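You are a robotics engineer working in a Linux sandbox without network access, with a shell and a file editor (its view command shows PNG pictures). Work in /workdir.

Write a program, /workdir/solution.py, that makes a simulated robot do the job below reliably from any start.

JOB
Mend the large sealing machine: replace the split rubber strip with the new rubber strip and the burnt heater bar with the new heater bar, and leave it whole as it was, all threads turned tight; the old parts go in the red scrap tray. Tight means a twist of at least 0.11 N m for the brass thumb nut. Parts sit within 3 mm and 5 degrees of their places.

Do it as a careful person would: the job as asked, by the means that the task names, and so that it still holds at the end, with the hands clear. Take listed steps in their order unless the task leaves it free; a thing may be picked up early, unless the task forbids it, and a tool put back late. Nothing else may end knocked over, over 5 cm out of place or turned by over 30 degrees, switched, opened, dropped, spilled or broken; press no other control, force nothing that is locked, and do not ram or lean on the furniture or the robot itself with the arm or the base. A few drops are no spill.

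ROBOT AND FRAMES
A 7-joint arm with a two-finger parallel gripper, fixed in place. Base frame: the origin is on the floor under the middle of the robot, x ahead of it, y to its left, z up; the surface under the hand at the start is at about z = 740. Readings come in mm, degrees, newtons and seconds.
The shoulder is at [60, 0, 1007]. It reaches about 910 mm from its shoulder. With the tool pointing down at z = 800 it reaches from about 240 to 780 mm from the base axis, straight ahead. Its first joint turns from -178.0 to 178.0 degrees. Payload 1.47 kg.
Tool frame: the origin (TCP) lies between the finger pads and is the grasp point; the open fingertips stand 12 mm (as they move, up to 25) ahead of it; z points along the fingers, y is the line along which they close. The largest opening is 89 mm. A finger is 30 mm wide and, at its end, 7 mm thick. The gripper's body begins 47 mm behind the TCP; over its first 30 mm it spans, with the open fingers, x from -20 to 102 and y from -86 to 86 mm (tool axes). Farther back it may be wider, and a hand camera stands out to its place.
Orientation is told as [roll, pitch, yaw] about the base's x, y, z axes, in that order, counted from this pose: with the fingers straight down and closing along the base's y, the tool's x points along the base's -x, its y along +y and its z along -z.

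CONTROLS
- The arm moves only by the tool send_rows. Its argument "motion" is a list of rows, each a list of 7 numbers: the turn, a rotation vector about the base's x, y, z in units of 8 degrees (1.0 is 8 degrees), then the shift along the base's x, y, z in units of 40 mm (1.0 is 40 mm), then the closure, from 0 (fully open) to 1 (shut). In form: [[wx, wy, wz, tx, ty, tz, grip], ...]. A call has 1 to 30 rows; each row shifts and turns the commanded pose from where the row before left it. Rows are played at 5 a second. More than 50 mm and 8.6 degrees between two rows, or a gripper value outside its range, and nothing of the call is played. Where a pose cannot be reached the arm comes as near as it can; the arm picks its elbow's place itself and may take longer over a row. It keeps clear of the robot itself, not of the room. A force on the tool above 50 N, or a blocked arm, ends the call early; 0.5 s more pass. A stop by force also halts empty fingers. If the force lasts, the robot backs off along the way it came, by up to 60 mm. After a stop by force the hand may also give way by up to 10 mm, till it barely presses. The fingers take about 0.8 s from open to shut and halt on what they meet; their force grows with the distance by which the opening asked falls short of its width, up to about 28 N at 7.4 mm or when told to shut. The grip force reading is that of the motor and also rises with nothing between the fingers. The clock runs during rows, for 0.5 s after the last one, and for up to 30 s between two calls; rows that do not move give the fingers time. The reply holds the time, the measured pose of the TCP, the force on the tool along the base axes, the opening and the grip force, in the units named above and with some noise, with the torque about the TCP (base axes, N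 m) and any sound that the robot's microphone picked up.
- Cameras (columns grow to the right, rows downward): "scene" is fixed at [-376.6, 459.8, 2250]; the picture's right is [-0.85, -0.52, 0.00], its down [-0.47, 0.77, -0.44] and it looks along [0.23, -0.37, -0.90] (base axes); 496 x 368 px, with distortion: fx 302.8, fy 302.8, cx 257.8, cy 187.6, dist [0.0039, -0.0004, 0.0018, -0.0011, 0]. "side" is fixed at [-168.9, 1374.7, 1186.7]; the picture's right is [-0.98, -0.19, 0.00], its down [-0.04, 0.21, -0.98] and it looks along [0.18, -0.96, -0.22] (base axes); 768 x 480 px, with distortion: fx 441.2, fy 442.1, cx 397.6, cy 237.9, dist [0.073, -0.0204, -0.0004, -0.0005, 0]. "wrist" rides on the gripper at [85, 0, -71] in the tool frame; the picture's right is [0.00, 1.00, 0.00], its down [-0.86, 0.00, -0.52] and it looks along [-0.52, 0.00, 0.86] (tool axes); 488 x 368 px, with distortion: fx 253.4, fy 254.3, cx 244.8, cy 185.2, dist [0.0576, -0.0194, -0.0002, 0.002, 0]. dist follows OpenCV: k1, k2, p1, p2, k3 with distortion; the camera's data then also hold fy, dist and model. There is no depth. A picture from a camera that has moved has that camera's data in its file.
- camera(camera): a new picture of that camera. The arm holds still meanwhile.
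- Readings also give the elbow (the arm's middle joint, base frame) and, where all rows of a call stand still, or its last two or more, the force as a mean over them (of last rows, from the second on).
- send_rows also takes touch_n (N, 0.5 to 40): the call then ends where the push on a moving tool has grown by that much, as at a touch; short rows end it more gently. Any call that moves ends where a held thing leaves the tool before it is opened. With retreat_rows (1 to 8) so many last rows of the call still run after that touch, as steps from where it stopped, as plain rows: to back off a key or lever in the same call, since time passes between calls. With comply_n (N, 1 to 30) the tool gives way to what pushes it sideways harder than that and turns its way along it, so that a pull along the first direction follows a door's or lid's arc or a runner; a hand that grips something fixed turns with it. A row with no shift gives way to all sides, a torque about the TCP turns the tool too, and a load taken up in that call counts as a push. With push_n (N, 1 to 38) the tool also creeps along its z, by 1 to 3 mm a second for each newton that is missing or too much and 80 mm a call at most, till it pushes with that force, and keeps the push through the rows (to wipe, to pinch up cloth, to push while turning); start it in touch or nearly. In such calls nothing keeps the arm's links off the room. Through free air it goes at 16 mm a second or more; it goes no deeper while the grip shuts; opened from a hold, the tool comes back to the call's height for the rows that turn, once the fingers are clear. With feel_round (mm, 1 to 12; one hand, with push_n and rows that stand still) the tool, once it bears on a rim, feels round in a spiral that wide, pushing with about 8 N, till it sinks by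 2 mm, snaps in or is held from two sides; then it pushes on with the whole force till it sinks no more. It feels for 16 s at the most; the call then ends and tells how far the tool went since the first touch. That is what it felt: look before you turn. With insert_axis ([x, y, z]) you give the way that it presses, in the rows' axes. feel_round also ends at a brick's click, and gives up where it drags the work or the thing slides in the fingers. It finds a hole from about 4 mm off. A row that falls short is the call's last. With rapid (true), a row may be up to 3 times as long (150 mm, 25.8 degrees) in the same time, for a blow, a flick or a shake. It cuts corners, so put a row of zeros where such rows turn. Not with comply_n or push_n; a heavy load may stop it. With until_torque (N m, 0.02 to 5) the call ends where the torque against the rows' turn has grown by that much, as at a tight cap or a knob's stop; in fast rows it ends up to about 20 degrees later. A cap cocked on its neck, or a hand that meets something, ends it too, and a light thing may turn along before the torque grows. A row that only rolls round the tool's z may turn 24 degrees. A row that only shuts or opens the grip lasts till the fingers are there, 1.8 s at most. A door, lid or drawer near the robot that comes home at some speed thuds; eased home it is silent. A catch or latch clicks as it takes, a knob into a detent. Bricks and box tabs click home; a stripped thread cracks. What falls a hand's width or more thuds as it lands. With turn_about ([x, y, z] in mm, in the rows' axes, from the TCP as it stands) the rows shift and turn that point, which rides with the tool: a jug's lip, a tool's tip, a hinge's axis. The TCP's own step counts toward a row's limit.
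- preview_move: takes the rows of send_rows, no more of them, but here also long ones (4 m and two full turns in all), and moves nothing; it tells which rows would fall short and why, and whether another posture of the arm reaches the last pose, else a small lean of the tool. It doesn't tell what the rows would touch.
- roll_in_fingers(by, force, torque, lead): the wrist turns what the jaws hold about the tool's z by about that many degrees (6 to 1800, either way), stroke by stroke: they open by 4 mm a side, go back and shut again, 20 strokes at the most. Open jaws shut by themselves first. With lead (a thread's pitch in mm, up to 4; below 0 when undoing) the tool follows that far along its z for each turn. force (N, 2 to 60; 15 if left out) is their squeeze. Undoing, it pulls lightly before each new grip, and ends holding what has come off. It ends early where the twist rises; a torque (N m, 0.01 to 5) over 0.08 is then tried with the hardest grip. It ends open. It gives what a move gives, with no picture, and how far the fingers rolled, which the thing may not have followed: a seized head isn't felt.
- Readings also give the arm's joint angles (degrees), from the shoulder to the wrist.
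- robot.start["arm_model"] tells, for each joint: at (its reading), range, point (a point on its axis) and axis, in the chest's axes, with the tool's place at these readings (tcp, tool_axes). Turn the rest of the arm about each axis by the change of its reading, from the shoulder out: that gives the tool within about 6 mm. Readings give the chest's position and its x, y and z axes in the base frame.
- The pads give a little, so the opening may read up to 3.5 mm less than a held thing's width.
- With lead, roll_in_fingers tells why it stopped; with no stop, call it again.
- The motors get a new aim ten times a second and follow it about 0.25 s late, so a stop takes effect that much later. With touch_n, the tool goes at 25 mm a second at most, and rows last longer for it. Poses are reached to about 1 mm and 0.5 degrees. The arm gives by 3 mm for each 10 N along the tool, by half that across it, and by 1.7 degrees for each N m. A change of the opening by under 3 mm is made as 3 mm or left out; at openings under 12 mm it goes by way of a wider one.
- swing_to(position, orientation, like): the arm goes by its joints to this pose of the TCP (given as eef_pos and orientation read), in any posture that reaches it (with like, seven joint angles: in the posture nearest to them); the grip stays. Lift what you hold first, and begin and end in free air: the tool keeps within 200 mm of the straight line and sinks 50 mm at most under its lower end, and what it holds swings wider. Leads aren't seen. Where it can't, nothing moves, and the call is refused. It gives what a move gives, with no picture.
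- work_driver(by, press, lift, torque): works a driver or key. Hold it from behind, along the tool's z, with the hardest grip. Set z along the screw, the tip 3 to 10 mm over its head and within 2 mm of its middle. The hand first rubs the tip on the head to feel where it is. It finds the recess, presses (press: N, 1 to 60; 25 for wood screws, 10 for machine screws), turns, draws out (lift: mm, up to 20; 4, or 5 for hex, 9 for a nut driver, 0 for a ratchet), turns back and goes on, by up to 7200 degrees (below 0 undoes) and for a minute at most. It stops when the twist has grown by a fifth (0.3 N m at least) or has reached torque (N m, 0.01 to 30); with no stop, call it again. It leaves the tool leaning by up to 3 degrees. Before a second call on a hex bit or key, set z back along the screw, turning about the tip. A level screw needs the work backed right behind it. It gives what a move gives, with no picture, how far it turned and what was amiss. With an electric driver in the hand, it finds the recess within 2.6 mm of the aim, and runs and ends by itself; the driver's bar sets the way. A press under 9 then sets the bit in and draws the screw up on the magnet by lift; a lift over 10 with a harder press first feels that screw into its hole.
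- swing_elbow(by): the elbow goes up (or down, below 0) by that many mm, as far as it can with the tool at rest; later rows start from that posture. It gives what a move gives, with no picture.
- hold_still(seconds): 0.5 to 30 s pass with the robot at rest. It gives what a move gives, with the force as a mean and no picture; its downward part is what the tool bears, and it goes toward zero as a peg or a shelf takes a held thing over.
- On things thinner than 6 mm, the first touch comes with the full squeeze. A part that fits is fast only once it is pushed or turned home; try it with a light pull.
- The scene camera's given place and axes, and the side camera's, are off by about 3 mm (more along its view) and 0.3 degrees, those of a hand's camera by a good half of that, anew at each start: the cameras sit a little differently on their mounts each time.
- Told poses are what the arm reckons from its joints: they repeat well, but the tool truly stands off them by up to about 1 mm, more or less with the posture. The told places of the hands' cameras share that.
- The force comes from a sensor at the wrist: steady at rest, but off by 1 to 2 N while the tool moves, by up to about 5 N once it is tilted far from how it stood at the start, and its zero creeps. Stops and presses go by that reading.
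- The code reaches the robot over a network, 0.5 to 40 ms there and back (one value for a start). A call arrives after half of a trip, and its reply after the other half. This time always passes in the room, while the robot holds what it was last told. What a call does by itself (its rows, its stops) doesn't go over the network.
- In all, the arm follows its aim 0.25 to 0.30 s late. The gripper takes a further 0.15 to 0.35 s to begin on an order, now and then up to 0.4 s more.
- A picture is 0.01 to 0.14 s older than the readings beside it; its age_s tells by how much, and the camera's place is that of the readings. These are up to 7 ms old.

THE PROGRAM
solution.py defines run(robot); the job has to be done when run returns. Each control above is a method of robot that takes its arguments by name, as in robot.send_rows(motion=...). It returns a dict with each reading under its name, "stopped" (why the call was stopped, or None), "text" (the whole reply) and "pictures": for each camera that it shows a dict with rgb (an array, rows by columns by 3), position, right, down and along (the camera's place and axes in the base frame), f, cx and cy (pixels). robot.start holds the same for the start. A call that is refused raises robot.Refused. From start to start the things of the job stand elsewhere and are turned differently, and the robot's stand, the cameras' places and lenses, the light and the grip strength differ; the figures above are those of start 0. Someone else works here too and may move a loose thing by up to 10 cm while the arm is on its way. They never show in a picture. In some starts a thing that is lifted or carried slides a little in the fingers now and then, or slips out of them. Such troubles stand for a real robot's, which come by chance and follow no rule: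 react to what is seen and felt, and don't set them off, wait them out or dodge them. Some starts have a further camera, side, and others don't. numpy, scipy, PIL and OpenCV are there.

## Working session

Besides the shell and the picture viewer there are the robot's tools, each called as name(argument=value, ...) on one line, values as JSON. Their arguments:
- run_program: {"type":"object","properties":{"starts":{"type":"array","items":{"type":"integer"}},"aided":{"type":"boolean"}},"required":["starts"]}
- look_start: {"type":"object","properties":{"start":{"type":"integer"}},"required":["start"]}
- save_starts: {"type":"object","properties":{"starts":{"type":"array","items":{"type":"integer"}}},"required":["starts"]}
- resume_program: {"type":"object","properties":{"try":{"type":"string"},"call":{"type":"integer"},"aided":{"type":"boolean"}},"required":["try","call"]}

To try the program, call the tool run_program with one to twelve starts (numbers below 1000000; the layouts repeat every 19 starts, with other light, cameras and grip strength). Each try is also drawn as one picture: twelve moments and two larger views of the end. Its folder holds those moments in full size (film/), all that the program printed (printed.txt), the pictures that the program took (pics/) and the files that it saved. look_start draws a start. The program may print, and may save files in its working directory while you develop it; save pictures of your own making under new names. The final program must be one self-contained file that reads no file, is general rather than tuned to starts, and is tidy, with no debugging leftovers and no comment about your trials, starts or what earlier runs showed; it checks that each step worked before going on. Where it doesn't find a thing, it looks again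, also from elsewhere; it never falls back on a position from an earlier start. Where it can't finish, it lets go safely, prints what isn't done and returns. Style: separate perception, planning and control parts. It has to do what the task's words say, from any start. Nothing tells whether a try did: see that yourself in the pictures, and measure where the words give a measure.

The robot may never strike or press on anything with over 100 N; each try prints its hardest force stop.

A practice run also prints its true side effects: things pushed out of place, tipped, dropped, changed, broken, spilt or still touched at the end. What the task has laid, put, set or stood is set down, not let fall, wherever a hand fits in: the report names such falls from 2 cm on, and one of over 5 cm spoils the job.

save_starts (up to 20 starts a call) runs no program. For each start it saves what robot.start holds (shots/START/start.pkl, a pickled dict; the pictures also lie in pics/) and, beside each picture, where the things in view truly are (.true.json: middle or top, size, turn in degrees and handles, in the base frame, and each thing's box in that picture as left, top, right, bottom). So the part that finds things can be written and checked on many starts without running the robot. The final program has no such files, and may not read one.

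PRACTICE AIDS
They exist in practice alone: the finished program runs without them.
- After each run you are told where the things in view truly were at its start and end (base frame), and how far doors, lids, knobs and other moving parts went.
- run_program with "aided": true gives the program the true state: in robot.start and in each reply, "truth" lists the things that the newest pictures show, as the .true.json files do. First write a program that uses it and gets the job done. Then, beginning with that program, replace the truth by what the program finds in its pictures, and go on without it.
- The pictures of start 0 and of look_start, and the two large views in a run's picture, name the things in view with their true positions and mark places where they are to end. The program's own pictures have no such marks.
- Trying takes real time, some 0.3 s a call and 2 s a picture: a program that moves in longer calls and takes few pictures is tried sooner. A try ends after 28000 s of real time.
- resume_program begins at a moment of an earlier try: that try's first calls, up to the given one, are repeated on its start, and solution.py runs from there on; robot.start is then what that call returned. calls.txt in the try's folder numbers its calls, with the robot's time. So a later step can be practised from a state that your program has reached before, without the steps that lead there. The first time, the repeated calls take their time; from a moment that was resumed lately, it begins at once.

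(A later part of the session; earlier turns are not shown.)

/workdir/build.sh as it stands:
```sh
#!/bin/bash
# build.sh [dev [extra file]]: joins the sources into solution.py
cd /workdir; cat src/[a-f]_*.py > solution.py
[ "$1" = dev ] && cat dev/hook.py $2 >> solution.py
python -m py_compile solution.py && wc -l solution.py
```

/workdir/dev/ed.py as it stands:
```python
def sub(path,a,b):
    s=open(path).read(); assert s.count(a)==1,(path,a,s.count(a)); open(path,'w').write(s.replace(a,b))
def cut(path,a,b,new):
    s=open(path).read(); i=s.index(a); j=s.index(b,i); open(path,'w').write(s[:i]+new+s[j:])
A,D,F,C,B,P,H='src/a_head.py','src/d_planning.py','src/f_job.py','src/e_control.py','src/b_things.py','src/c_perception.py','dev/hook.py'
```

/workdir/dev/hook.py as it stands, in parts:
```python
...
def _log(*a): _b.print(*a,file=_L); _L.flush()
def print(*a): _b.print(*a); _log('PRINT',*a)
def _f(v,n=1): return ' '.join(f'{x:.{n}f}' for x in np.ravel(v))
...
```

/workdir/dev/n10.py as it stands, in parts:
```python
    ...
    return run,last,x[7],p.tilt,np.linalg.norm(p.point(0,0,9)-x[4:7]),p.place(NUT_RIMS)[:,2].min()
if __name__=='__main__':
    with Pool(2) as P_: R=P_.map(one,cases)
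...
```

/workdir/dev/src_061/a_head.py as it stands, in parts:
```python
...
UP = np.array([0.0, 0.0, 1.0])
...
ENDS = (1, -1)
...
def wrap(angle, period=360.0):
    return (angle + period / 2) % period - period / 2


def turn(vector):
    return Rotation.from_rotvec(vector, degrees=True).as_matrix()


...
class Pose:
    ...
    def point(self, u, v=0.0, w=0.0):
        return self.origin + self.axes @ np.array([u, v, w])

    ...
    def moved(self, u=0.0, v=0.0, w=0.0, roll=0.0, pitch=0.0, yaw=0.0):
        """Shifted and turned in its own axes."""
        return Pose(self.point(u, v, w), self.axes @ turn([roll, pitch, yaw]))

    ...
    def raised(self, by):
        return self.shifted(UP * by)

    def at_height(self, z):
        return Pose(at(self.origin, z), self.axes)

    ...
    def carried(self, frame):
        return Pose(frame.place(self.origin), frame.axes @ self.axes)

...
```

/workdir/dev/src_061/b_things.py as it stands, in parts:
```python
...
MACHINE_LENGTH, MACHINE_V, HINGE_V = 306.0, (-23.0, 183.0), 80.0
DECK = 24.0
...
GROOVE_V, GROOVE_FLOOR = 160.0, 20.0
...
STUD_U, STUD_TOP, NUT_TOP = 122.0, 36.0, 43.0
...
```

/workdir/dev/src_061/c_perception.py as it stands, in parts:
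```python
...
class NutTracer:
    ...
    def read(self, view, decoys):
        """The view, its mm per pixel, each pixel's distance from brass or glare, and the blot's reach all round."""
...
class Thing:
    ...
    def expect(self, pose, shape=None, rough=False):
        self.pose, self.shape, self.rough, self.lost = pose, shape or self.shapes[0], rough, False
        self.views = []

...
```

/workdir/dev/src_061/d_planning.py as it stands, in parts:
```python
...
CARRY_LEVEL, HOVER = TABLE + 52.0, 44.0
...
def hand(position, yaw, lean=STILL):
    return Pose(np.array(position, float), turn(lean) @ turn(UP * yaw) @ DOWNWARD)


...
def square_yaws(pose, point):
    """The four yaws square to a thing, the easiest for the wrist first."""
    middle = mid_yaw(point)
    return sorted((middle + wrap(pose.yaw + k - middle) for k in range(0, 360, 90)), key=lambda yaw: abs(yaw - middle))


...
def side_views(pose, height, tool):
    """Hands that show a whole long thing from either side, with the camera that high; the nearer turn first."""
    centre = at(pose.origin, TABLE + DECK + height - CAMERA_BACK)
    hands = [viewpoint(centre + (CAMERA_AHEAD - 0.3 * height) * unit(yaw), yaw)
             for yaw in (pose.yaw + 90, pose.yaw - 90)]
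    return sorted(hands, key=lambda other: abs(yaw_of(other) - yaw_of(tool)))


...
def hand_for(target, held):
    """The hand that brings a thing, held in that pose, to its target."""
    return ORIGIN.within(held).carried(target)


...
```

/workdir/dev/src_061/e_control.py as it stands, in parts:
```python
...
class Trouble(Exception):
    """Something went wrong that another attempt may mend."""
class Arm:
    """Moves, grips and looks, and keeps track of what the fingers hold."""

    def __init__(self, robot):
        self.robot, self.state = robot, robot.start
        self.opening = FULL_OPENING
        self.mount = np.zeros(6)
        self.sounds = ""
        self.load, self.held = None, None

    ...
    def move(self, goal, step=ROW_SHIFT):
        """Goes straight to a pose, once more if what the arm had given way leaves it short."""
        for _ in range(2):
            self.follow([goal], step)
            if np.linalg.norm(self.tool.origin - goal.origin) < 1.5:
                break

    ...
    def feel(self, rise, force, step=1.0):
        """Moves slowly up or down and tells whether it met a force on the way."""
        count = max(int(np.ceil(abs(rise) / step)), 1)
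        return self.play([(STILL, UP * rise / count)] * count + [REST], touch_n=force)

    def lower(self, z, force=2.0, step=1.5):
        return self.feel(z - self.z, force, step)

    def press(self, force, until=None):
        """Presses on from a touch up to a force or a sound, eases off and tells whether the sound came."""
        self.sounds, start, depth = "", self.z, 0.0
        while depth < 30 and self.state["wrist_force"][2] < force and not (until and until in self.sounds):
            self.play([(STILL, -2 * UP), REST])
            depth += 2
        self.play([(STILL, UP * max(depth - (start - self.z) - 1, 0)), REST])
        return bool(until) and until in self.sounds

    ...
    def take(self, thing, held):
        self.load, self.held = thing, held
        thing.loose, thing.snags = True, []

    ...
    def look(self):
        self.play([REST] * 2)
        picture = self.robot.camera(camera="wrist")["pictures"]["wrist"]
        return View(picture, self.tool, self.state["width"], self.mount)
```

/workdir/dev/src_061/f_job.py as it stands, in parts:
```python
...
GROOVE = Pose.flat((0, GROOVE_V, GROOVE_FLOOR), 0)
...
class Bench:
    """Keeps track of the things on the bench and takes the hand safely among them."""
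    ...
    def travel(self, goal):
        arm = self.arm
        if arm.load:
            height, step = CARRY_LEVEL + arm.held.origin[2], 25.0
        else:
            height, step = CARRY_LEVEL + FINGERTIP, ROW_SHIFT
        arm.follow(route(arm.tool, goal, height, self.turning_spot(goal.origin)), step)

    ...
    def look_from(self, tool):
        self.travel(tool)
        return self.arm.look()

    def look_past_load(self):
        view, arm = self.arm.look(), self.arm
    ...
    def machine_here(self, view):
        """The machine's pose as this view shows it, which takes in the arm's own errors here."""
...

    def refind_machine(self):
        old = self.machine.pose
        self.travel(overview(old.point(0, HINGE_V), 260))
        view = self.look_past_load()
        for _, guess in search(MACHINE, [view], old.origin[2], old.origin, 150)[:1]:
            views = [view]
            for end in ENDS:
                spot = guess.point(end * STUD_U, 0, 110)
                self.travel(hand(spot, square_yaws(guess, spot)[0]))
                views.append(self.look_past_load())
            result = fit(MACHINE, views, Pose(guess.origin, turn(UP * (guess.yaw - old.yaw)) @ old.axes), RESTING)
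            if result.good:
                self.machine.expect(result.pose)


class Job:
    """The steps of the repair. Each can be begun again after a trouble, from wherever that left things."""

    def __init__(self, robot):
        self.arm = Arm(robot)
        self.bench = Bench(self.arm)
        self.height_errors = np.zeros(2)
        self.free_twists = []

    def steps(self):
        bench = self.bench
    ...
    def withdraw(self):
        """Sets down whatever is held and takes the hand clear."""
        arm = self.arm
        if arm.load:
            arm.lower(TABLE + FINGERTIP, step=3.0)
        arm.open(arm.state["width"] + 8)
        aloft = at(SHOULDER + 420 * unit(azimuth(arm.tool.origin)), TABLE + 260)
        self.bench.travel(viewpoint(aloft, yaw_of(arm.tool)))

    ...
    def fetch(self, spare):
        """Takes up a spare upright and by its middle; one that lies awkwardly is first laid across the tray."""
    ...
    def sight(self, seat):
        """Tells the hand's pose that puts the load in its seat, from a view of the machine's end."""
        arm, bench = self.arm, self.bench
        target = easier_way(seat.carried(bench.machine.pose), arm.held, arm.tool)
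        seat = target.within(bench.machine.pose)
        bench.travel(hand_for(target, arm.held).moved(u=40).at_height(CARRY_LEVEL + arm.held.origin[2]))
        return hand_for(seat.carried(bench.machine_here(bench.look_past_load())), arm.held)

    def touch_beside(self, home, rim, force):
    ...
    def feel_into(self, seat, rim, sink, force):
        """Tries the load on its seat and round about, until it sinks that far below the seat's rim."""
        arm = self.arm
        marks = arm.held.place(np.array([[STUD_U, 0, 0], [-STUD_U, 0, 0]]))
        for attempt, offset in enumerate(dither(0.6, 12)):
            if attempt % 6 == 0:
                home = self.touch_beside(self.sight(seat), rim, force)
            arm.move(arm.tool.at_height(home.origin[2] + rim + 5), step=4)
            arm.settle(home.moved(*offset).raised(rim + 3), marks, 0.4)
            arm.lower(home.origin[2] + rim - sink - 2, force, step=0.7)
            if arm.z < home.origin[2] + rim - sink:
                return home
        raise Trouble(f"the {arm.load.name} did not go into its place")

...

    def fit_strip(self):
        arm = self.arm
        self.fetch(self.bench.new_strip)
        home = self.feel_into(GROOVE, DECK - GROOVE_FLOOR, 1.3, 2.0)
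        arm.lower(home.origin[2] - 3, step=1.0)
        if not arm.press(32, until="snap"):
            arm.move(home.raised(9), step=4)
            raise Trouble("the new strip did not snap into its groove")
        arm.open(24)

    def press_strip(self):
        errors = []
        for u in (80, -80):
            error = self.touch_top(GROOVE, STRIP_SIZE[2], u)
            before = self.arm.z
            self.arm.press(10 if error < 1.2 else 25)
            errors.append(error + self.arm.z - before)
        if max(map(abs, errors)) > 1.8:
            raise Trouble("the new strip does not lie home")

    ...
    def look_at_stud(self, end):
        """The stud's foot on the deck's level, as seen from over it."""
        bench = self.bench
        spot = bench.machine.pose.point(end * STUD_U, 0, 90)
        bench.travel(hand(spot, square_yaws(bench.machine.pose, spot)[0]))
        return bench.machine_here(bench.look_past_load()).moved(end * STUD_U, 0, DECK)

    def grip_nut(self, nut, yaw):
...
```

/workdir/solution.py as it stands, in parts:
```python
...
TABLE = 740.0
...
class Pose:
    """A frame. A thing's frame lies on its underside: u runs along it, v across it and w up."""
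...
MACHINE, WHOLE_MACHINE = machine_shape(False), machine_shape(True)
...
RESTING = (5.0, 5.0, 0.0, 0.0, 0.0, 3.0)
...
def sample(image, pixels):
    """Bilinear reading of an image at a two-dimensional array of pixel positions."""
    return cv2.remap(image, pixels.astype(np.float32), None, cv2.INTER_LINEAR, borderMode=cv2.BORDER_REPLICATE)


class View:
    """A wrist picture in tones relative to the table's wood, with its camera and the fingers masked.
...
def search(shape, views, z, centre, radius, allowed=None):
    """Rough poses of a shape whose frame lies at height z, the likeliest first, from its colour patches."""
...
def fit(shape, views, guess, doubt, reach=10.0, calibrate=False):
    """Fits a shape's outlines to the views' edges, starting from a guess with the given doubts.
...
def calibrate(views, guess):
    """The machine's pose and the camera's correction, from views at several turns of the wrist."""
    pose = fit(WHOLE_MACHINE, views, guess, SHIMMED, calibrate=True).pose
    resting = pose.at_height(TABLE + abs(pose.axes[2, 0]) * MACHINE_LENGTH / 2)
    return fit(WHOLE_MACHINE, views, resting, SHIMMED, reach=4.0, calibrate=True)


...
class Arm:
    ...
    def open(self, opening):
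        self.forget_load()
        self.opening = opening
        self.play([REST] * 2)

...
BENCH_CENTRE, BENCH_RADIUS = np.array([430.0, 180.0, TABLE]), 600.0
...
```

```bash
cd /workdir && cat > dev/m1.py <<'E'
import sys,json,glob
sys.path.insert(0,'.')
from solution import *
from PIL import Image
def load(path,opening=10.3,mount=None):
    j=json.load(open(path.replace('.png','.json'))); j['rgb']=np.array(Image.open(path).convert('RGB'))
    cam=np.column_stack([j[k] for k in('right','down','along')])
    a=np.radians(31.2)
    ct=np.column_stack([[0,1,0],[-np.cos(a),0,-np.sin(a)],[-np.sin(a),0,np.cos(a)]])
    axes=cam@ct.T
    tool=Pose(np.array(j['position'])-axes@np.array([85,0,-71.]),axes)
    return View(j,tool,opening,np.zeros(6) if mount is None else mount)
if __name__=='__main__':
    d='runs/066_start201/pics/'
    ns=sorted(glob.glob(d+'*_wrist.png'))
    vs=[load(n,88.8) for n in ns[1:6]]
    g=search(MACHINE,vs,TABLE,BENCH_CENTRE,BENCH_RADIUS)
    print([(round(s,3),p.origin,p.yaw) for s,p in g[:1]])
    close=[load(n,88.8,vs[0].mount) for n in ns[6:13]]
    guess=fit(WHOLE_MACHINE,close[:1],g[0][1],RESTING).pose
    r=calibrate(close,guess); print(r.pose.origin,r.pose.yaw,r.along,r.across,vs[0].mount)
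    m=r.pose
    for n in ns[13:]:
        v=load(n,10.3,vs[0].mount)
        s=search(MACHINE,[v],m.origin[2],m.origin,150)[:1]
        print(n[-13:],v.tool.origin.round(),[(round(s,3),p.origin.round(),p.yaw) for s,p in s],end=' ')
        f=fit(MACHINE,[v],m,RESTING); print('fit',(f.pose.origin-m.origin).round(1),round(f.pose.yaw-m.yaw,1),round(f.along,2),round(f.across,2))
E
python dev/m1.py
```

```text
[(np.float32(0.216), array([402.64900235, 359.8441629 , 740.        ]), np.float64(-96.00000000000001))]
[404.86325698 360.05560013 740.27095824] -94.88064958463957 0.9824236817761333 0.8905579399141631 [ 1.61041375  1.03696217  1.35524229 -0.06187874  0.13258278  0.00652609]
052_wrist.png [570. 406. 846.] [(np.float32(0.007), array([409., 360., 740.]), np.float64(-93.00000000000003))] fit [ 0.1 -0.2  0. ] 0.1 1.0 0.94
073_wrist.png [572.  30. 821.] [] fit [0. 0. 0.] 0.0 0.0 0.0
083_wrist.png [632. 202. 806.] [] fit [0.6 0.1 0. ] 0.0 0.4 1.0
087_wrist.png [652. 222. 960.] [] fit [ 0.5 -0.4  0. ] 0.0 0.8 1.0
091_wrist.png [623. 149. 806.] [] fit [0. 0. 0.] 0.0 0.0 0.0
096_wrist.png [693. 314. 806.] [] fit [0. 0. 0.] 0.0 0.0 0.0
102_wrist.png [669. 258. 815.] [] fit [0.9 0.7 0. ] 0.0 1.0 1.0
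105_wrist.png [657. 232. 816.] [] fit [0.6 0.4 0. ] -0.0 0.9 1.0
116_wrist.png [568. 386. 825.] [] fit [0.  0.1 0. ] -0.0 1.0 1.0
145_wrist.png [572. 318. 993.] [(np.float32(0.186), array([408., 356., 740.]), np.float64(-96.00000000000001))] fit [ 1.3 -1.2  0. ] 0.0 0.97 1.0
149_wrist.png [562. 319. 992.] [(np.float32(0.013), array([406., 356., 740.]), np.float64(-96.00000000000001))] fit [ 1.4 -1.1  0. ] 0.0 1.0 1.0
153_wrist.png [597. 338. 873.] [] fit [ 1.2 -1.1  0. ] 0.0 1.0 1.0
157_wrist.png [536. 345. 873.] [(np.float32(0.061), array([406., 356., 740.]), np.float64(-96.00000000000001))] fit [ 1.4 -0.8  0. ] 0.0 0.98 1.0
171_wrist.png [572. 344. 993.] [(np.float32(0.198), array([408., 356., 740.]), np.float64(-96.00000000000001))] fit [ 1.5 -1.2  0. ] 0.1 0.94 1.0
176_wrist.png [562. 344. 993.] [(np.float32(0.016), array([406., 356., 740.]), np.float64(-96.00000000000001))] fit [ 1.4 -1.3  0. ] 0.0 1.0 1.0
180_wrist.png [597. 339. 874.] [] fit [ 1.1 -0.7  0. ] 0.0 1.0 1.0
184_wrist.png [536. 345. 872.] [(np.float32(0.059), array([406., 356., 740.]), np.float64(-96.00000000000001))] fit [ 1.1 -0.7  0. ] 0.0 0.99 1.0
198_wrist.png [572. 338. 993.] [(np.float32(0.209), array([408., 356., 740.]), np.float64(-96.00000000000001))] fit [ 1.3 -1.   0. ] -0.0 0.94 1.0
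203_wrist.png [562. 340. 993.] [(np.float32(0.015), array([406., 356., 740.]), np.float64(-96.00000000000001))] fit [ 1.5 -1.2  0. ] -0.1 1.0 1.0
206_wrist.png [597. 339. 873.] [] fit [ 1.3 -0.9  0. ] -0.0 1.0 1.0
211_wrist.png [536. 345. 873.] [(np.float32(0.059), array([406., 356., 740.]), np.float64(-96.00000000000001))] fit [ 1.3 -1.   0. ] -0.0 0.98 1.0
225_wrist.png [571. 345. 993.] [(np.float32(0.197), array([408., 356., 740.]), np.float64(-96.00000000000001))] fit [ 1.4 -0.9  0. ] -0.0 0.94 1.0
229_wrist.png [562. 347. 993.] [(np.float32(0.018), array([408., 356., 740.]), np.float64(-96.00000000000001))] fit [ 1.8 -1.1  0. ] -0.1 1.0 1.0
233_wrist.png [596. 338. 874.] [] fit [ 1.5 -0.8  0. ] -0.1 1.0 1.0
237_wrist.png [537. 345. 872.] [(np.float32(0.061), array([408., 356., 740.]), np.float64(-96.00000000000001))] fit [ 1.8 -1.   0. ] -0.0 0.99 1.0
251_wrist.png [575. 320. 993.] [(np.float32(0.193), array([408., 356., 740.]), np.float64(-96.00000000000001))] fit [ 1.6 -1.   0. ] -0.2 0.96 1.0
256_wrist.png [566. 322. 993.] [(np.float32(0.009), array([408., 356., 740.]), np.float64(-96.00000000000001))] fit [ 1.9 -1.3  0. ] -0.2 1.0 1.0
259_wrist.png [599. 339. 874.] [] fit [ 1.7 -1.   0. ] -0.1 1.0 1.0
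264_wrist.png [537. 345. 873.] [(np.float32(0.06), array([408., 356., 740.]), np.float64(-96.00000000000001))] fit [ 1.7 -0.9  0. ] -0.1 0.98 1.0
278_wrist.png [573. 332. 993.] [(np.float32(0.199), array([408., 356., 740.]), np.float64(-96.00000000000001))] fit [ 2.  -1.2  0. ] -0.2 0.94 1.0
282_wrist.png [563. 332. 993.] [(np.float32(0.013), array([408., 356., 740.]), np.float64(-96.00000000000001))] fit [ 1.9 -1.1  0. ] -0.1 1.0 1.0
285_wrist.png [598. 338. 873.] [] fit [ 1.8 -1.   0. ] -0.2 1.0 1.0
290_wrist.png [537. 344. 873.] [(np.float32(0.059), array([408., 356., 740.]), np.float64(-96.00000000000001))] fit [ 1.7 -1.   0. ] -0.1 0.98 1.0
304_wrist.png [572. 340. 992.] [(np.float32(0.206), array([408., 356., 740.]), np.float64(-96.00000000000001))] fit [ 1.9 -1.1  0. ] -0.1 0.94 1.0
308_wrist.png [563. 340. 994.] [(np.float32(0.015), array([408., 356., 740.]), np.float64(-96.00000000000001))] fit [ 2.1 -1.2  0. ] -0.2 1.0 1.0
311_wrist.png [598. 338. 873.] [] fit [ 2.  -1.3  0. ] -0.2 1.0 1.0
316_wrist.png [537. 344. 873.] [(np.float32(0.057), array([408., 356., 740.]), np.float64(-96.00000000000001))] fit [ 1.8 -0.8  0. ] -0.1 0.98 1.0
329_wrist.png [579. 295. 993.] [(np.float32(0.136), array([410., 353., 740.]), np.float64(-96.00000000000001))] fit [ 3.  -1.5  0. ] -0.2 0.97 0.91
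334_wrist.png [569. 298. 993.] [(np.float32(0.007), array([408., 356., 740.]), np.float64(-96.00000000000001))] fit [ 2.8 -1.3  0. ] -0.3 1.0 1.0
337_wrist.png [599. 338. 874.] [] fit [ 2.7 -1.1  0. ] -0.2 1.0 1.0
341_wrist.png [538. 343. 873.] [(np.float32(0.056), array([408., 356., 740.]), np.float64(-96.00000000000001))] fit [ 2.7 -1.   0. ] -0.2 0.99 1.0
353_wrist.png [629. -37. 820.] [] fit [0. 0. 0.] 0.0 0.0 0.0
361_wrist.png [ 610. -124.  828.] [] fit [0. 0. 0.] 0.0 0.0 0.0
365_wrist.png [650.  53. 828.] [] fit [-0.1 -0.9 -0. ] -0.8 0.0 1.0
371_wrist.png [637.  -6. 837.] [] fit [0. 0. 0.] 0.0 0.0 0.0
374_wrist.png [630. -33. 838.] [] fit [0. 0. 0.] 0.0 0.0 0.0
383_wrist.png [568. 388. 823.] [] fit [ 2.3 -1.1  0. ] -0.4 1.0 1.0
386_wrist.png [ 486.  290. 1000.] [(np.float32(0.011), array([409., 362., 740.]), np.float64(-96.00000000000001))] fit [ 2.6 -1.2  0. ] -0.4 0.8 0.66
390_wrist.png [630. -35. 825.] [] fit [0. 0. 0.] 0.0 0.0 0.0
399_wrist.png [ 610. -124.  828.] [] fit [0. 0. 0.] 0.0 0.0 0.0
403_wrist.png [649.  53. 828.] [] fit [-0.1 -1.2 -0. ] -0.7 0.0 1.0
408_wrist.png [636.  -8. 838.] [] fit [0. 0. 0.] 0.0 0.0 0.0
411_wrist.png [630. -36. 838.] [] fit [0. 0. 0.] 0.0 0.0 0.0
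421_wrist.png [567. 386. 823.] [] fit [ 2.8 -1.4  0. ] -0.3 1.0 1.0
424_wrist.png [ 486.  289. 1001.] [(np.float32(0.01), array([409., 362., 740.]), np.float64(-96.00000000000001))] fit [ 2.9 -1.4  0. ] -0.4 0.79 0.64
428_wrist.png [628. -35. 824.] [] fit [0. 0. 0.] 0.0 0.0 0.0
436_wrist.png [ 609. -124.  828.] [] fit [0. 0. 0.] 0.0 0.0 0.0
440_wrist.png [649.  52. 828.] [] fit [-0.1 -0.8 -0. ] -0.8 0.0 1.0
446_wrist.png [636.  -8. 837.] [] fit [0. 0. 0.] 0.0 0.0 0.0
449_wrist.png [630. -36. 838.] [] fit [0. 0. 0.] 0.0 0.0 0.0
458_wrist.png [569. 387. 823.] [] fit [ 2.6 -0.9  0. ] -0.4 1.0 1.0
461_wrist.png [ 486.  289. 1001.] [(np.float32(0.01), array([409., 362., 740.]), np.float64(-96.00000000000001))] fit [ 2.9 -1.3  0. ] -0.4 0.8 0.63
```

```bash
cd /workdir && cat dev/hook.py; echo ------; cat dev/slipexp.py; echo -----; sed -n 140,304p src/d_planning.py; sed -n 465,521p src/c_perception.py
```

```text
# ================= DEV HOOK (not part of the final program)
import pickle as _pk, os as _os, traceback as _tb, builtins as _b
_L=open('log.txt','w'); _T={}; _cnt=[0]; _nv=[0]; _dep=[0]
def _log(*a): _b.print(*a,file=_L); _L.flush()
def print(*a): _b.print(*a); _log('PRINT',*a)
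def _f(v,n=1): return ' '.join(f'{x:.{n}f}' for x in np.ravel(v))
def _upd(r):
    n={}
    for t in r.get('truth',[]):
        if 'yaw' in t: n.setdefault(t['name'],[]).append(t)
    _T.update(n)
_NAMES={'new strip':'new rubber strip','split strip':'split rubber strip','new heater bar':'new heater bar','burnt heater bar':'burnt heater bar','thumb nut':'brass thumb nut','scrap tray':'red scrap tray','machine':'large vacuum sealer'}
def _true(thing,p):
    ts=_T.get(_NAMES[thing.name],[])
    if not ts: return ''
    t=min(ts,key=lambda t:span(t['centre'],p)); return f"TRUE {_f(t['centre'],0)} y{t['yaw']:g} t{t['tilt']} {_f(t['foot_top_z'],0)}"
class _R:
    def __init__(s,r): s.r=r; s.start=r.start; s.Refused=r.Refused; _upd(r.start); s.arm=None
    def _show(s,l,tag):
        _cnt[0]+=1; _upd(l)
        ex={k:v for k,v in l.items() if k not in('clock','eef_pos','orientation','wrist_force','ft_torque','width','grip_force','joint angles','stopped','text','pictures','elbow','chest position','chest axes','truth','arm_model',"joints allow a turn about the tool's z of",'mean force') and not k.startswith('stopped')}
        a=s.arm; tr=_true(a.load,l['eef_pos']) if a and a.load else ''
        _log(' '*_dep[0]+f". #{_cnt[0]} {tag} t{l['clock']:.0f} p {_f(l['eef_pos'])} o {_f(l['orientation'])} F {_f(l['wrist_force'])} T {_f(l['ft_torque'],2)} w {l['width']} q3 {l['joint angles'][2]:.0f} q7 {l['joint angles'][6]:.0f}",(l['stopped'] or '')[:45],ex or '',tr)
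        return l
    def send_rows(s,motion,**k):
        m=np.array(motion); return s._show(s.r.send_rows(motion=motion,**k),f"{len(m)}r d[{_f(m[:,3:6].sum(0)*40)}]"+''.join(f' {a[:5]}' for a in k))
    def swing_to(s,**k): return s._show(s.r.swing_to(**k),'swing')
    def camera(s,**k):
        r=s.r.camera(**k); _cnt[0]+=1; _upd(r); return r
def _wrap(cls,name,post=None):
    f=getattr(cls,name)
    def g(self,*a,**k):
        _log(' '*_dep[0]+'>',name,*[x.name if isinstance(x,Thing) else x for x in a if isinstance(x,(Thing,int,float))]); _dep[0]+=1
        try: r=f(self,*a,**k)
        finally: _dep[0]-=1
        if post: _log(' '*_dep[0]+'<',name,post(self,r,*a))
        return r
    setattr(cls,name,g)
for _n in [n for n in vars(Job) if not n.startswith('_') and n not in('steps','persist','grip_nut','reach_down','touch_deck','touch_top','touch_nut','screw')]: _wrap(Job,_n)
_wrap(Job,'touch_top',lambda s,r,*a:f'{r:.2f}')
for _n in('discover','find','refind_machine'): _wrap(Bench,_n)
_wrap(Tracer,'find',lambda s,r,*a:f'{r[0]:.2f} {_f(r[1].point(0,0,6.5))} y{r[1].yaw:.1f} p{np.degrees(r[1].axes[2,0]):.1f}'); _wrap(Bench,'trace',lambda s,r,*a:_ps(a[0]))
_wrap(Bench,'find_machine',lambda s,r,*a:f"mount {_f(s.arm.mount,2)} {_f(s.machine.pose.origin) if s.machine.pose else None}")
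_wrap(Bench,'machine_here',lambda s,r,*a:f"local {_f(r.within(s.machine.pose).origin,2)} {r.within(s.machine.pose).yaw:.2f}")
_ps=lambda s:f"{s.name} {_f(s.pose.origin)} y{s.pose.yaw:.1f} p{-np.degrees(s.pose.axes[2,0]):.1f} foot {s.shape.foot} {_true(s,s.pose.origin)}" if s.pose else 'none'
_wrap(Thing,'spot',lambda s,r,*a:f"{r} "+_ps(s)); _wrap(Thing,'follow',lambda s,r,*a:f"{r:.1f} "+_ps(s))
_wrap(NutTracer,'find',lambda s,r,*a:f"{_f(getattr(s,'report',0),2)} "+(f"mid {_f(r.point(0,0,9))} tilt {r.tilt:.0f} head {heading(r.axes[:,1])-90:.0f}" if r else 'none')+' '+_true(Thing('thumb nut',(NUT,)),s.centre))
_fit=fit
def fit(shape,views,guess,doubt,*a,**k):
    r=_fit(shape,views,guess,doubt,*a,**k); x=''
    _log(' '*_dep[0]+f"  fit v{views[-1].n} n{len(views)} foot{shape.foot} {r.along:.2f} {r.across:.2f} m{r.misfit:.2f} z{r.pose.origin[2]:.1f}",x); return r
_look=Arm.look
def _lk(self):
    v=_look(self); _nv[0]+=1; v.n=_nv[0]; _os.makedirs('v',exist_ok=True)
    cv2.imwrite(f'v/{v.n:03d}.png',v.picture['rgb'][:,:,::-1])
    _pk.dump(dict(cam={k:x for k,x in v.picture.items() if k!='rgb'},pos=v.tool.origin,R=v.tool.axes,width=self.state['width'],mount=self.mount.copy(),truth=dict(_T),call=_cnt[0]),open(f'v/{v.n:03d}.pkl','wb')); _log(' '*_dep[0]+f'  view {v.n}'); return v
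Arm.look=_lk
_ai=Arm.__init__
def _init(self,robot): _ai(self,robot); robot.arm=self
Arm.__init__=_init
_run=run
def run(robot):
    try: _run(_R(robot))
    except Exception: _log(_tb.format_exc()); raise
# snapshots and resuming
import json as _js
def _things(b): return [b.machine,b.tray,b.new_strip,b.old_strip,b.new_bar,b.old_bar,b.nuts[1],b.nuts[-1]]
def _pp(p): return None if p is None else (p.origin,p.axes)
def _up(p): return None if p is None else Pose(*p)
def _snap(job,k):
    a,b=job.arm,job.bench; T=_things(b)
    d=dict(job={n:x for n,x in vars(job).items() if n not in('arm','bench')},call=_cnt[0],opening=a.opening,mount=a.mount.copy(),load=T.index(a.load) if a.load else None,held=_pp(a.held),truth=dict(_T),
      things=[{**{n:x for n,x in vars(t).items() if n not in("shapes","shape","pose","views","snags")},'pose':_pp(t.pose),'shape':[i for i,s in enumerate(t.shapes) if s is t.shape]} for t in T])
    _pk.dump(d,open(f'state{k}.pkl','wb')); _log(f'STEP {k} at call {_cnt[0]}')
def _restore(job,run,k):
    d=_pk.load(open(f'/workdir/runs/{run}/state{k}.pkl','rb')); a,b=job.arm,job.bench; T=_things(b)
    vars(job).update(d['job']); _cnt[0]=d['call']; a.opening=d['opening']; a.mount[:]=d['mount']; a.load=None if d['load'] is None else T[d['load']]; a.held=_up(d['held']); _T.update(d['truth'])
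    for t,x in zip(T,d['things']):
        x.pop('propped',0); vars(t).update(x); t.pose=_up(x['pose']); t.shape=t.shapes[x['shape'][0]] if x['shape'] else None
_CFG=dict(resume=None,stop=99,exp=None)
_steps=Job.steps
def _st(self):
    S=_steps(self); k0=0
    if _CFG['resume']: _restore(self,*_CFG['resume']); k0=_CFG['resume'][1]
    if _CFG['exp']: return [('experiment',lambda:_CFG['exp'](self))]
    seen=set()
    def mk(k,f):
        def g():
            if k not in seen: seen.add(k); _snap(self,k)
            return f()
        return g
    return [(n,mk(k,f)) for k,(n,f) in enumerate(S) if k0<=k<_CFG['stop']]
Job.steps=_st
------
# lets nuts go at chance moments of their carry (development only)
import random as _rd
_slip=[None]
_pl=Arm.play
def _play(self,steps,**k):
    if _cnt[0]>_CFG.get('cap',1500): raise RuntimeError('cap')
    if self.load and self.load.shape is NUT and _slip[0] is not None:
        moving=[i for i,(a,b) in enumerate(steps) if np.linalg.norm(b)>0]
        if _slip[0]<len(moving):
            n=moving[_slip[0]]+1; _slip[0]=None
            if _pl(self,steps[:n],**k): return True
            self.opening=30; _pl(self,[REST]*2); self.opening=0.0
            _log('DROP at',_f(self.tool.origin),_true(self.load,self.tool.origin))
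            if _CFG.get('regrip',0): _pl(self,[REST]*2)
            else:
                self.opening=30; _pl(self,[(STILL,UP*8),(STILL,UP*8)]); self.opening=0.0; _pl(self,[REST]*2)
            return _pl(self,steps[n:]+[REST],**k)
        _slip[0]-=len(moving)
    return _pl(self,steps,**k)
Arm.play=_play
def _slipexp(job):
    R=_rd.Random(_CFG.get('seed',1)); b=job.bench; job.height_errors[:]=getattr(job,'deck_error',0)
    try:
        for i,(s1,s2) in enumerate(_CFG['rows']):
            end=R.choice(ENDS); nut=b.nuts[end]
            _slip[0]=s1; job.persist(lambda:job.start_nut(end),tries=4); _log('DONE start',i,end,s1,_slip[0],_true(nut,nut.pose.origin))
            nut.loose=False
            _slip[0]=s2; job.persist(lambda:job.undo_nut(end),tries=4); _log('DONE undo',i,end,s2,_slip[0],_true(nut,nut.pose.origin))
        _slip[0]=None
        for n,f in _steps(job)[10:]: job.persist(f,tries=4)
    except Trouble as t: _log('PRINT FAILED',t)
_CFG['exp']=_slipexp
-----


def best_grip(thing, solids, offsets=ANY_OFFSET, depth=GRIP_DEPTH, sides=ENDS):
    """The hand and its opening: roomy above all, then upright, at an early offset and easy on the wrist."""
    options = []
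    for rank, offset in enumerate(offsets):
        for grip in filter(None, (grip_on(thing, side, offset, depth) for side in sides)):
            for play in (14, 9, 5) if thing.rough else (8, 4):
                opening = thing.shape.size[1] + play
                crowding = np.clip(2 - room(grip, opening, solids), 0, 4)
                cost = 20 * crowding + 30 * abs(grip.axes[2, 1]) + 12 * rank - play + wrist_turn(grip) / 200
                options.append((cost, grip, opening))
    return min(options, key=lambda option: option[0])[1:] if options else None


def best_push(thing, solids):
    """The hand low behind a thing's end, where it ends the shortest push that leaves room for a grip, and its
    opening: shut, or open so that one finger alone goes into a narrow gap."""
    length, width, _ = thing.shape.size
    body = thing.pose.place(block(np.linspace(-length / 2, length / 2, 50), (-width / 4, width / 4), (2,)))
    fingers = [(0, aside) for aside in sorted(range(-9, 10), key=abs)]
    fingers += [(30, side * (18.5 + aside)) for aside in sorted(range(-5, 6), key=abs) for side in ENDS]

    def lane_room(option):
        opening, lane = option
        return min(1.5, *(room(tool, opening, solids) if feasible(tool) else 0 for tool in lane))

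    for depth, distance, way, side in product((11.5, 8.0, 4.5), range(20, 161, 20), ENDS, ENDS):
        ahead = way * thing.pose.axes[:, 0]
        start = grip_on(thing, side, -way * side * (length / 2 + 22), depth)
        choice = best_grip(replace(thing, pose=thing.pose.moved(way * distance)), solids)
        if start and choice and room(*choice, solids) > 1.9 and clearance(body + ahead * distance, solids) > -1:
            opening, lane = max(((gap, [start.moved(v=aside).shifted(ahead * u) for u in range(0, distance + 21, 20)])
                                 for gap, aside in fingers), key=lane_room)
            if lane_room((opening, lane)) > 0.4:
                return lane[0], lane[-1], opening
    return None


def squared(thing, tool):
    """A thing's pose in the tool frame once the pads have closed on it."""
    half = thing.shape.size[2] / 2
    middle = thing.pose.moved(w=half).within(tool)
    side = np.sign(middle.axes[0, 0])
    return Pose(middle.origin * (1, 0, 1) + UP * half, np.diag([side, -side, -1.0]))


def hand_for(target, held):
    """The hand that brings a thing, held in that pose, to its target."""
    return ORIGIN.within(held).carried(target)


def easier_way(target, held, tool):
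    """The target or its half turn, whichever the wrist reaches with less turning."""
    def effort(way):
        goal = hand_for(way, held)
        return not feasible(goal), abs(yaw_of(goal) - yaw_of(tool))
    return min((target, target.moved(yaw=180)), key=effort)


def route(start, goal, height, turning_spot):
    """Waypoints up to a safe height, across and down; a large turn is made over the given spot."""
    if span(start.origin, goal.origin) < 6 and abs(yaw_of(goal) - yaw_of(start)) < 4:
        return [goal]
    up, over = (pose.at_height(max(pose.origin[2], height)) for pose in (start, goal))
    if abs(yaw_of(goal) - yaw_of(start)) < 30:
        return [up, over, goal]
    spot, middle = at(turning_spot, max(height, min(up.origin[2], over.origin[2]))), mid_yaw(turning_spot)
    turns = [hand(spot, np.clip(yaw_of(pose), middle - WRIST_RANGE, middle + WRIST_RANGE)) for pose in (start, goal)]
    return [up, *turns, over, goal]


def over_tray(tray, point, margin=0.0):
    u, v, _ = tray.local(point)
    return abs(u) < TRAY_SIZE[0] / 2 + margin and abs(v) < TRAY_SIZE[1] / 2 + margin


def ends_of(thing):
    return thing.pose.place(np.outer((0.5, -0.5), (thing.shape.size[0], 0, 0)))


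def lies_in(tray, thing):
    return all(over_tray(tray, end, -2) and end[2] < tray.origin[2] + TRAY_SIZE[2] - 8 for end in ends_of(thing))


def over_machine(machine, point, margin=0.0, far_edge=MACHINE_V[1]):
    u, v, _ = machine.local(point)
    return abs(u) < MACHINE_LENGTH / 2 + margin and MACHINE_V[0] - margin < v < far_edge + margin


def tray_frame(tray, machine):
    """The tray's frame with u away from the robot, and the sign of v on the side away from the machine."""
    frame = tray if tray.axes[:, 0] @ (tray.origin - SHOULDER) > 0 else tray.moved(yaw=180)
    return frame, -np.sign(frame.local(machine.point(0, HINGE_V))[1])


def scrap_place(tray, machine, aside):
    frame, away = tray_frame(tray, machine)
    return frame.moved(v=away * aside, w=TRAY_FLOOR)


def staging_place(tray, machine):
    """A place across the tray's rims and beside the scrap in it, with u away from the machine."""
    frame, away = tray_frame(tray, machine)
    return frame.moved(70, 26 * away, TRAY_SIZE[2], yaw=90 * away)


def tipping_hand(place, back, held, height):
    """The hand rolled down towards the robot, with the middle of the held thing just over the place."""
    upright = hand_on(place, 1, 0, 0)
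    axes = turn(np.cross(UP, back) * TIP_ROLL) @ upright.axes
    return Pose(place.point(0, 0, 20) - axes @ (held.origin - UP * height / 2), axes)


def nut_views(point, tool):
    """Hands that show a point at a slant from four sides, the nearer turn first."""
    yaws = [mid_yaw(point) + angle for angle in (-135, -45, 45, 135)]
    hands = [viewpoint(at(point, CARRY_LEVEL + FINGERTIP) - 25 * unit(yaw), yaw) for yaw in yaws]
    return hands if yaw_of(tool) < mid_yaw(point) else hands[::-1]


def best_nut_grip(pose, machine, solids):
    """The hand, its opening and the held pose for a stray nut: roomy and secure above all, then fit to right it.

    The pads ride up where the nut tapers. To be righted it must face the camera, at the pads' other corner.
    """
    head, options = pose.point(0, 0, HEAD_MIDDLE), []
    rims, on_end = pose.place(nut_rims(4)) - head, abs(wrap(pose.tilt, 180)) < 20
    for angle, offset, rise in product(range(0, 360, 30), (-9, 0, 9), (-2.5, -1, 0.5, 2, 7.5)):
        if rise > rims[:, 2].max() - NUT_BITE:
            continue
        yaw = angle + (machine.yaw if on_end else heading(pose.axes[:, 1]) + 90)
        across, higher = (rims[rims[:, 2] > level] @ unit(yaw + 90) for level in (rise, rise + 2.5))
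        middle = head + offset * unit(yaw) + (across.max() + across.min()) / 2 * unit(yaw + 90)
        grip, opening = hand(middle + UP * (rise + FINGERTIP), yaw), np.ptp(across) + NUT_PLAY
        if feasible(grip):
            lying = Pose.flat(head, yaw + 180).moved(pitch=pose.tilt).moved(w=-HEAD_MIDDLE) if on_end else pose
            unfit = 0 if (on_end or angle == 0) and offset < 0 else 12 + abs(offset) / 9
            askew = 0 if on_end or angle % 180 == 0 else 8 if angle % 90 == 0 else 25
            crowding, taper = np.clip(1.5 - room(grip, opening, solids), 0, 4), np.ptp(across) - np.ptp(higher)
            options.append((20 * (crowding + taper) + unfit + askew + rise, grip, opening, lying.within(grip)))
    return min(options, key=lambda option: option[0])[1:] if options else None


def righting_hands(machine, held):
    """The upright hand and the pitched one that lay a held nut down nearer to upright, beyond the strip's end.

    A nut rests on its face, on its side, on both its rims or on its collar, and goes from each to the next. One
    that is not held so that it can be pitched is only laid down, with its face to the strip.
    """
    end = max(ENDS, key=lambda end: -end * machine.axes[:, 0] @ (machine.origin - SHOULDER))
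    spot = machine.point(end * RIGHTING_U, GROOVE_V, DECK)
    lying = held.carried(hand(STILL, 180))
    turned = heading(lying.axes[:, 1]) - 90
    upright = viewpoint(spot + UP * 70, heading(end * machine.axes[:, 0]) - turned)
    tilt = 90 if abs(lying.tilt - 90) < 9 else lying.tilt
    pitch = min(tilt if tilt < 72 else tilt - ON_RIMS, MOST_PITCH)
    tool = upright.moved(pitch=pitch if abs(wrap(turned)) < 1 and held.point(0, 0, HEAD_MIDDLE)[0] < -5 else 0)
    nut = held.carried(tool)
    return upright, tool.shifted(spot - at(nut.point(0, 0, NUT_SIZE[2] / 2), nut.place(NUT_RIMS)[:, 2].min()))


def dither(step, count):
    """Offsets to try in turn: none, then round a widening spiral."""
    return [step * np.sqrt(max(k - 1, 0) / 1.5) * unit(137.5 * k) for k in range(count)]
    It is loose once it has left its first place and lost from a fall till it is seen again. After a fall a long
    thing is rough: its pose is known only to some millimetres, and its roll not at all. A nut is rough while it
    lies toppled, by the bar or off the machine, and not loose if it has fallen back onto its stud. snags are
    solids that the fingers have met beside the thing.
    """

    name: str
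    shapes: tuple
    shape: Shape = None
    pose: Pose = None
    loose: bool = False
    lost: bool = False
    rough: bool = False
    views: list = field(default_factory=list)
    snags: list = field(default_factory=list)

    def expect(self, pose, shape=None, rough=False):
        self.pose, self.shape, self.rough, self.lost = pose, shape or self.shapes[0], rough, False
        self.views = []

    def spot(self, views, level, centre, radius, allowed):
        """Searches the views for the thing, lying flat at that level; tells whether it was found."""
        for score, pose in search(self.shapes[0], views, level, centre, radius, allowed):
            result = recognise(self.shapes, views, pose, RESTING)
            if result.good and (score > 0.25 or min(result.along, result.across) > 0.65):
                self.expect(result.pose, result.shape)
                return True
        return False

    def follow(self, view):
        """Takes in a new view and tells how far the thing is from where it was thought to be.

        A shift along the thing counts for less, as not every view shows its ends.
        """
        result = recognise(self.shapes, [view], self.pose, RESTING)
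        if not result.good:
            return np.inf
        ends = np.outer((0.5, -0.5), (self.shape.size[0], 0, 0))
        shift = (abs(self.pose.local(result.pose.place(ends)) - ends) * (0.3, 1, 0)).max()
        self.views = self.views[-5:] + [view] if shift < STIRRED else [view]
        result = recognise(self.shapes, self.views, result.pose, RESTING)
        self.pose, self.shape = result.pose, result.shape
        return shift


def hides_tray(thing, view):
    """Whether something covers the tray's red all along the line on which a long thing is thought to lie."""
    line = np.outer(np.linspace(-0.45, 0.45, 40), (BODY_LENGTH, 0, 0)) + UP * thing.shape.size[2] / 2
    pixels = view.project(thing.pose.place(line))[None]
    return np.mean(view.shows(pixels) & (sample(view.colours()["red"], pixels) < 0.5)) > 0.85


def calibrate(views, guess):
    """The machine's pose and the camera's correction, from views at several turns of the wrist."""
    pose = fit(WHOLE_MACHINE, views, guess, SHIMMED, calibrate=True).pose
    resting = pose.at_height(TABLE + abs(pose.axes[2, 0]) * MACHINE_LENGTH / 2)
    return fit(WHOLE_MACHINE, views, resting, SHIMMED, reach=4.0, calibrate=True)
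```

```bash
cd /workdir && python - <<'E'
exec(open('dev/ed.py').read())
sub(C,'''        """Presses on from a touch up to a force or a sound, eases off and tells whether the sound came."""
        self.sounds, start, depth = "", self.z, 0.0
''','''        """Presses on from a touch up to a force or a sound, eases off and tells whether the sound has come."""
        start, depth = self.z, 0.0
''')
sub(C,'''        self.load, self.held = thing, held
        thing.loose''','''        self.load, self.held, self.sounds = thing, held, ""
        thing.loose''')
sub(C,'''    """Moves, grips and looks, and keeps track of what the fingers hold."""''',
'''    """Moves, grips and looks, and keeps track of what the fingers hold and what was heard since they took it."""''')
sub(F,'''        self.travel(tool)
        return self.arm.look()

    def look_past_load''','''        self.travel(tool)
        return self.look_past_load()

    def look_past_load''')
cut(F,'    def refind_machine(self):','\n\nclass Job','''    def refind_machine(self):
        """Looks from both sides whether the machine has crept or been moved, and then closely from over its ends."""
        old = self.machine.pose
        views = [self.look_from(tool) for tool in side_views(old.moved(v=HINGE_V), 300, self.arm.tool)]
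        found = search(MACHINE, views, old.origin[2], old.origin, 150, lambda pose: abs(wrap(pose.yaw - old.yaw)) < 60)
        guesses = [old] + [Pose(pose.origin, turn(UP * (pose.yaw - old.yaw)) @ old.axes) for _, pose in found]
        guess = min((fit(MACHINE, views, guess, RESTING) for guess in guesses), key=lambda result: result.misfit).pose
        for end in ENDS:
            spot = guess.point(end * STUD_U, 0, 110)
            views.append(self.look_from(hand(spot, square_yaws(guess, spot)[0])))
        result = fit(MACHINE, views, guess, RESTING)
        if result.good:
            self.machine.expect(result.pose)
''')
sub(F,'''        bench.travel(hand_for(target, arm.held).moved(u=40).at_height(CARRY_LEVEL + arm.held.origin[2]))
        return hand_for(seat.carried(bench.machine_here(bench.look_past_load())), arm.held)
''','''        view = bench.look_from(hand_for(target, arm.held).moved(u=40).at_height(CARRY_LEVEL + arm.held.origin[2]))
        return hand_for(seat.carried(bench.machine_here(view)), arm.held)
''')
sub(F,'''        bench.travel(hand(spot, square_yaws(bench.machine.pose, spot)[0]))
        return bench.machine_here(bench.look_past_load()).moved(end * STUD_U, 0, DECK)
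''','''        view = bench.look_from(hand(spot, square_yaws(bench.machine.pose, spot)[0]))
        return bench.machine_here(view).moved(end * STUD_U, 0, DECK)
''')
sub(F,'''        """Tries the load on its seat and round about, until it sinks that far below the seat's rim."""''',
'''        """Tries the load on its seat and round about, until it sinks that far below the seat's rim or snaps in."""''')
sub(F,'''            if arm.z < home.origin[2] + rim - sink:
''','''            if arm.z < home.origin[2] + rim - sink or "snap" in arm.sounds:
''')
cut(F,'    def fit_strip(self):','    def press_strip','''    def fit_strip(self):
        """Presses the strip in till it snaps, which the lightest touch may bring about, or till it bears a pull."""
        arm = self.arm
        if "snap" not in arm.sounds:
            self.fetch(self.bench.new_strip)
            home = self.feel_into(GROOVE, DECK - GROOVE_FLOOR, 1.3, 2.0)
            arm.lower(home.origin[2] - 3, step=1.0)
            if not arm.press(32, until="snap") and not arm.feel(12, 3.0):
                raise Trouble("the new strip did not snap into its groove")
        arm.open(24)

''')
sub(F,'''        arm.open(arm.state["width"] + 8)
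        aloft''','''        if arm.state["width"] > 5:
            arm.open(arm.state["width"] + 8)
        aloft''')
E
cat > dev/creep.py <<'E'
# pretends that the machine has crept (development only)
def _creep(name,du,dv,yaw):
    f=getattr(Job,name); done=[]
    def g(self,*a):
        if not done:
            done.append(1); m=self.bench.machine; _log('PRINT creep',name,_f(m.pose.origin),f'{m.pose.yaw:.2f}'); m.pose=m.pose.moved(du,dv,yaw=yaw)
        return f(self,*a)
    setattr(Job,name,g)
_creep('fit_strip',3,2,0.5); _creep('fit_bar',-3,3,-0.7); _creep('start_nut',12,-25,4); _creep('lift_out_bar',-20,12,-5)
_rf=Bench.refind_machine
def _rf2(self): _rf(self); _log('PRINT refound',_f(self.machine.pose.origin),f'{self.machine.pose.yaw:.2f}')
Bench.refind_machine=_rf2
E
./build.sh dev dev/creep.py; awk 'length>120' src/*.py
```

```text
2195 solution.py
```

```bash
cd /workdir && python - <<'E'
exec(open('dev/ed.py').read())
sub(F,'''            if not arm.press(32, until="snap") and not arm.feel(12, 3.0):
                raise Trouble("the new strip did not snap into its groove")
''','''            if not arm.press(32, until="snap"):
                arm.move(arm.tool.raised(1))
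                if not arm.feel(12, 3.0):
                    raise Trouble("the new strip did not snap into its groove")
''')
E
./build.sh dev dev/creep.py
```

```text
2197 solution.py
```

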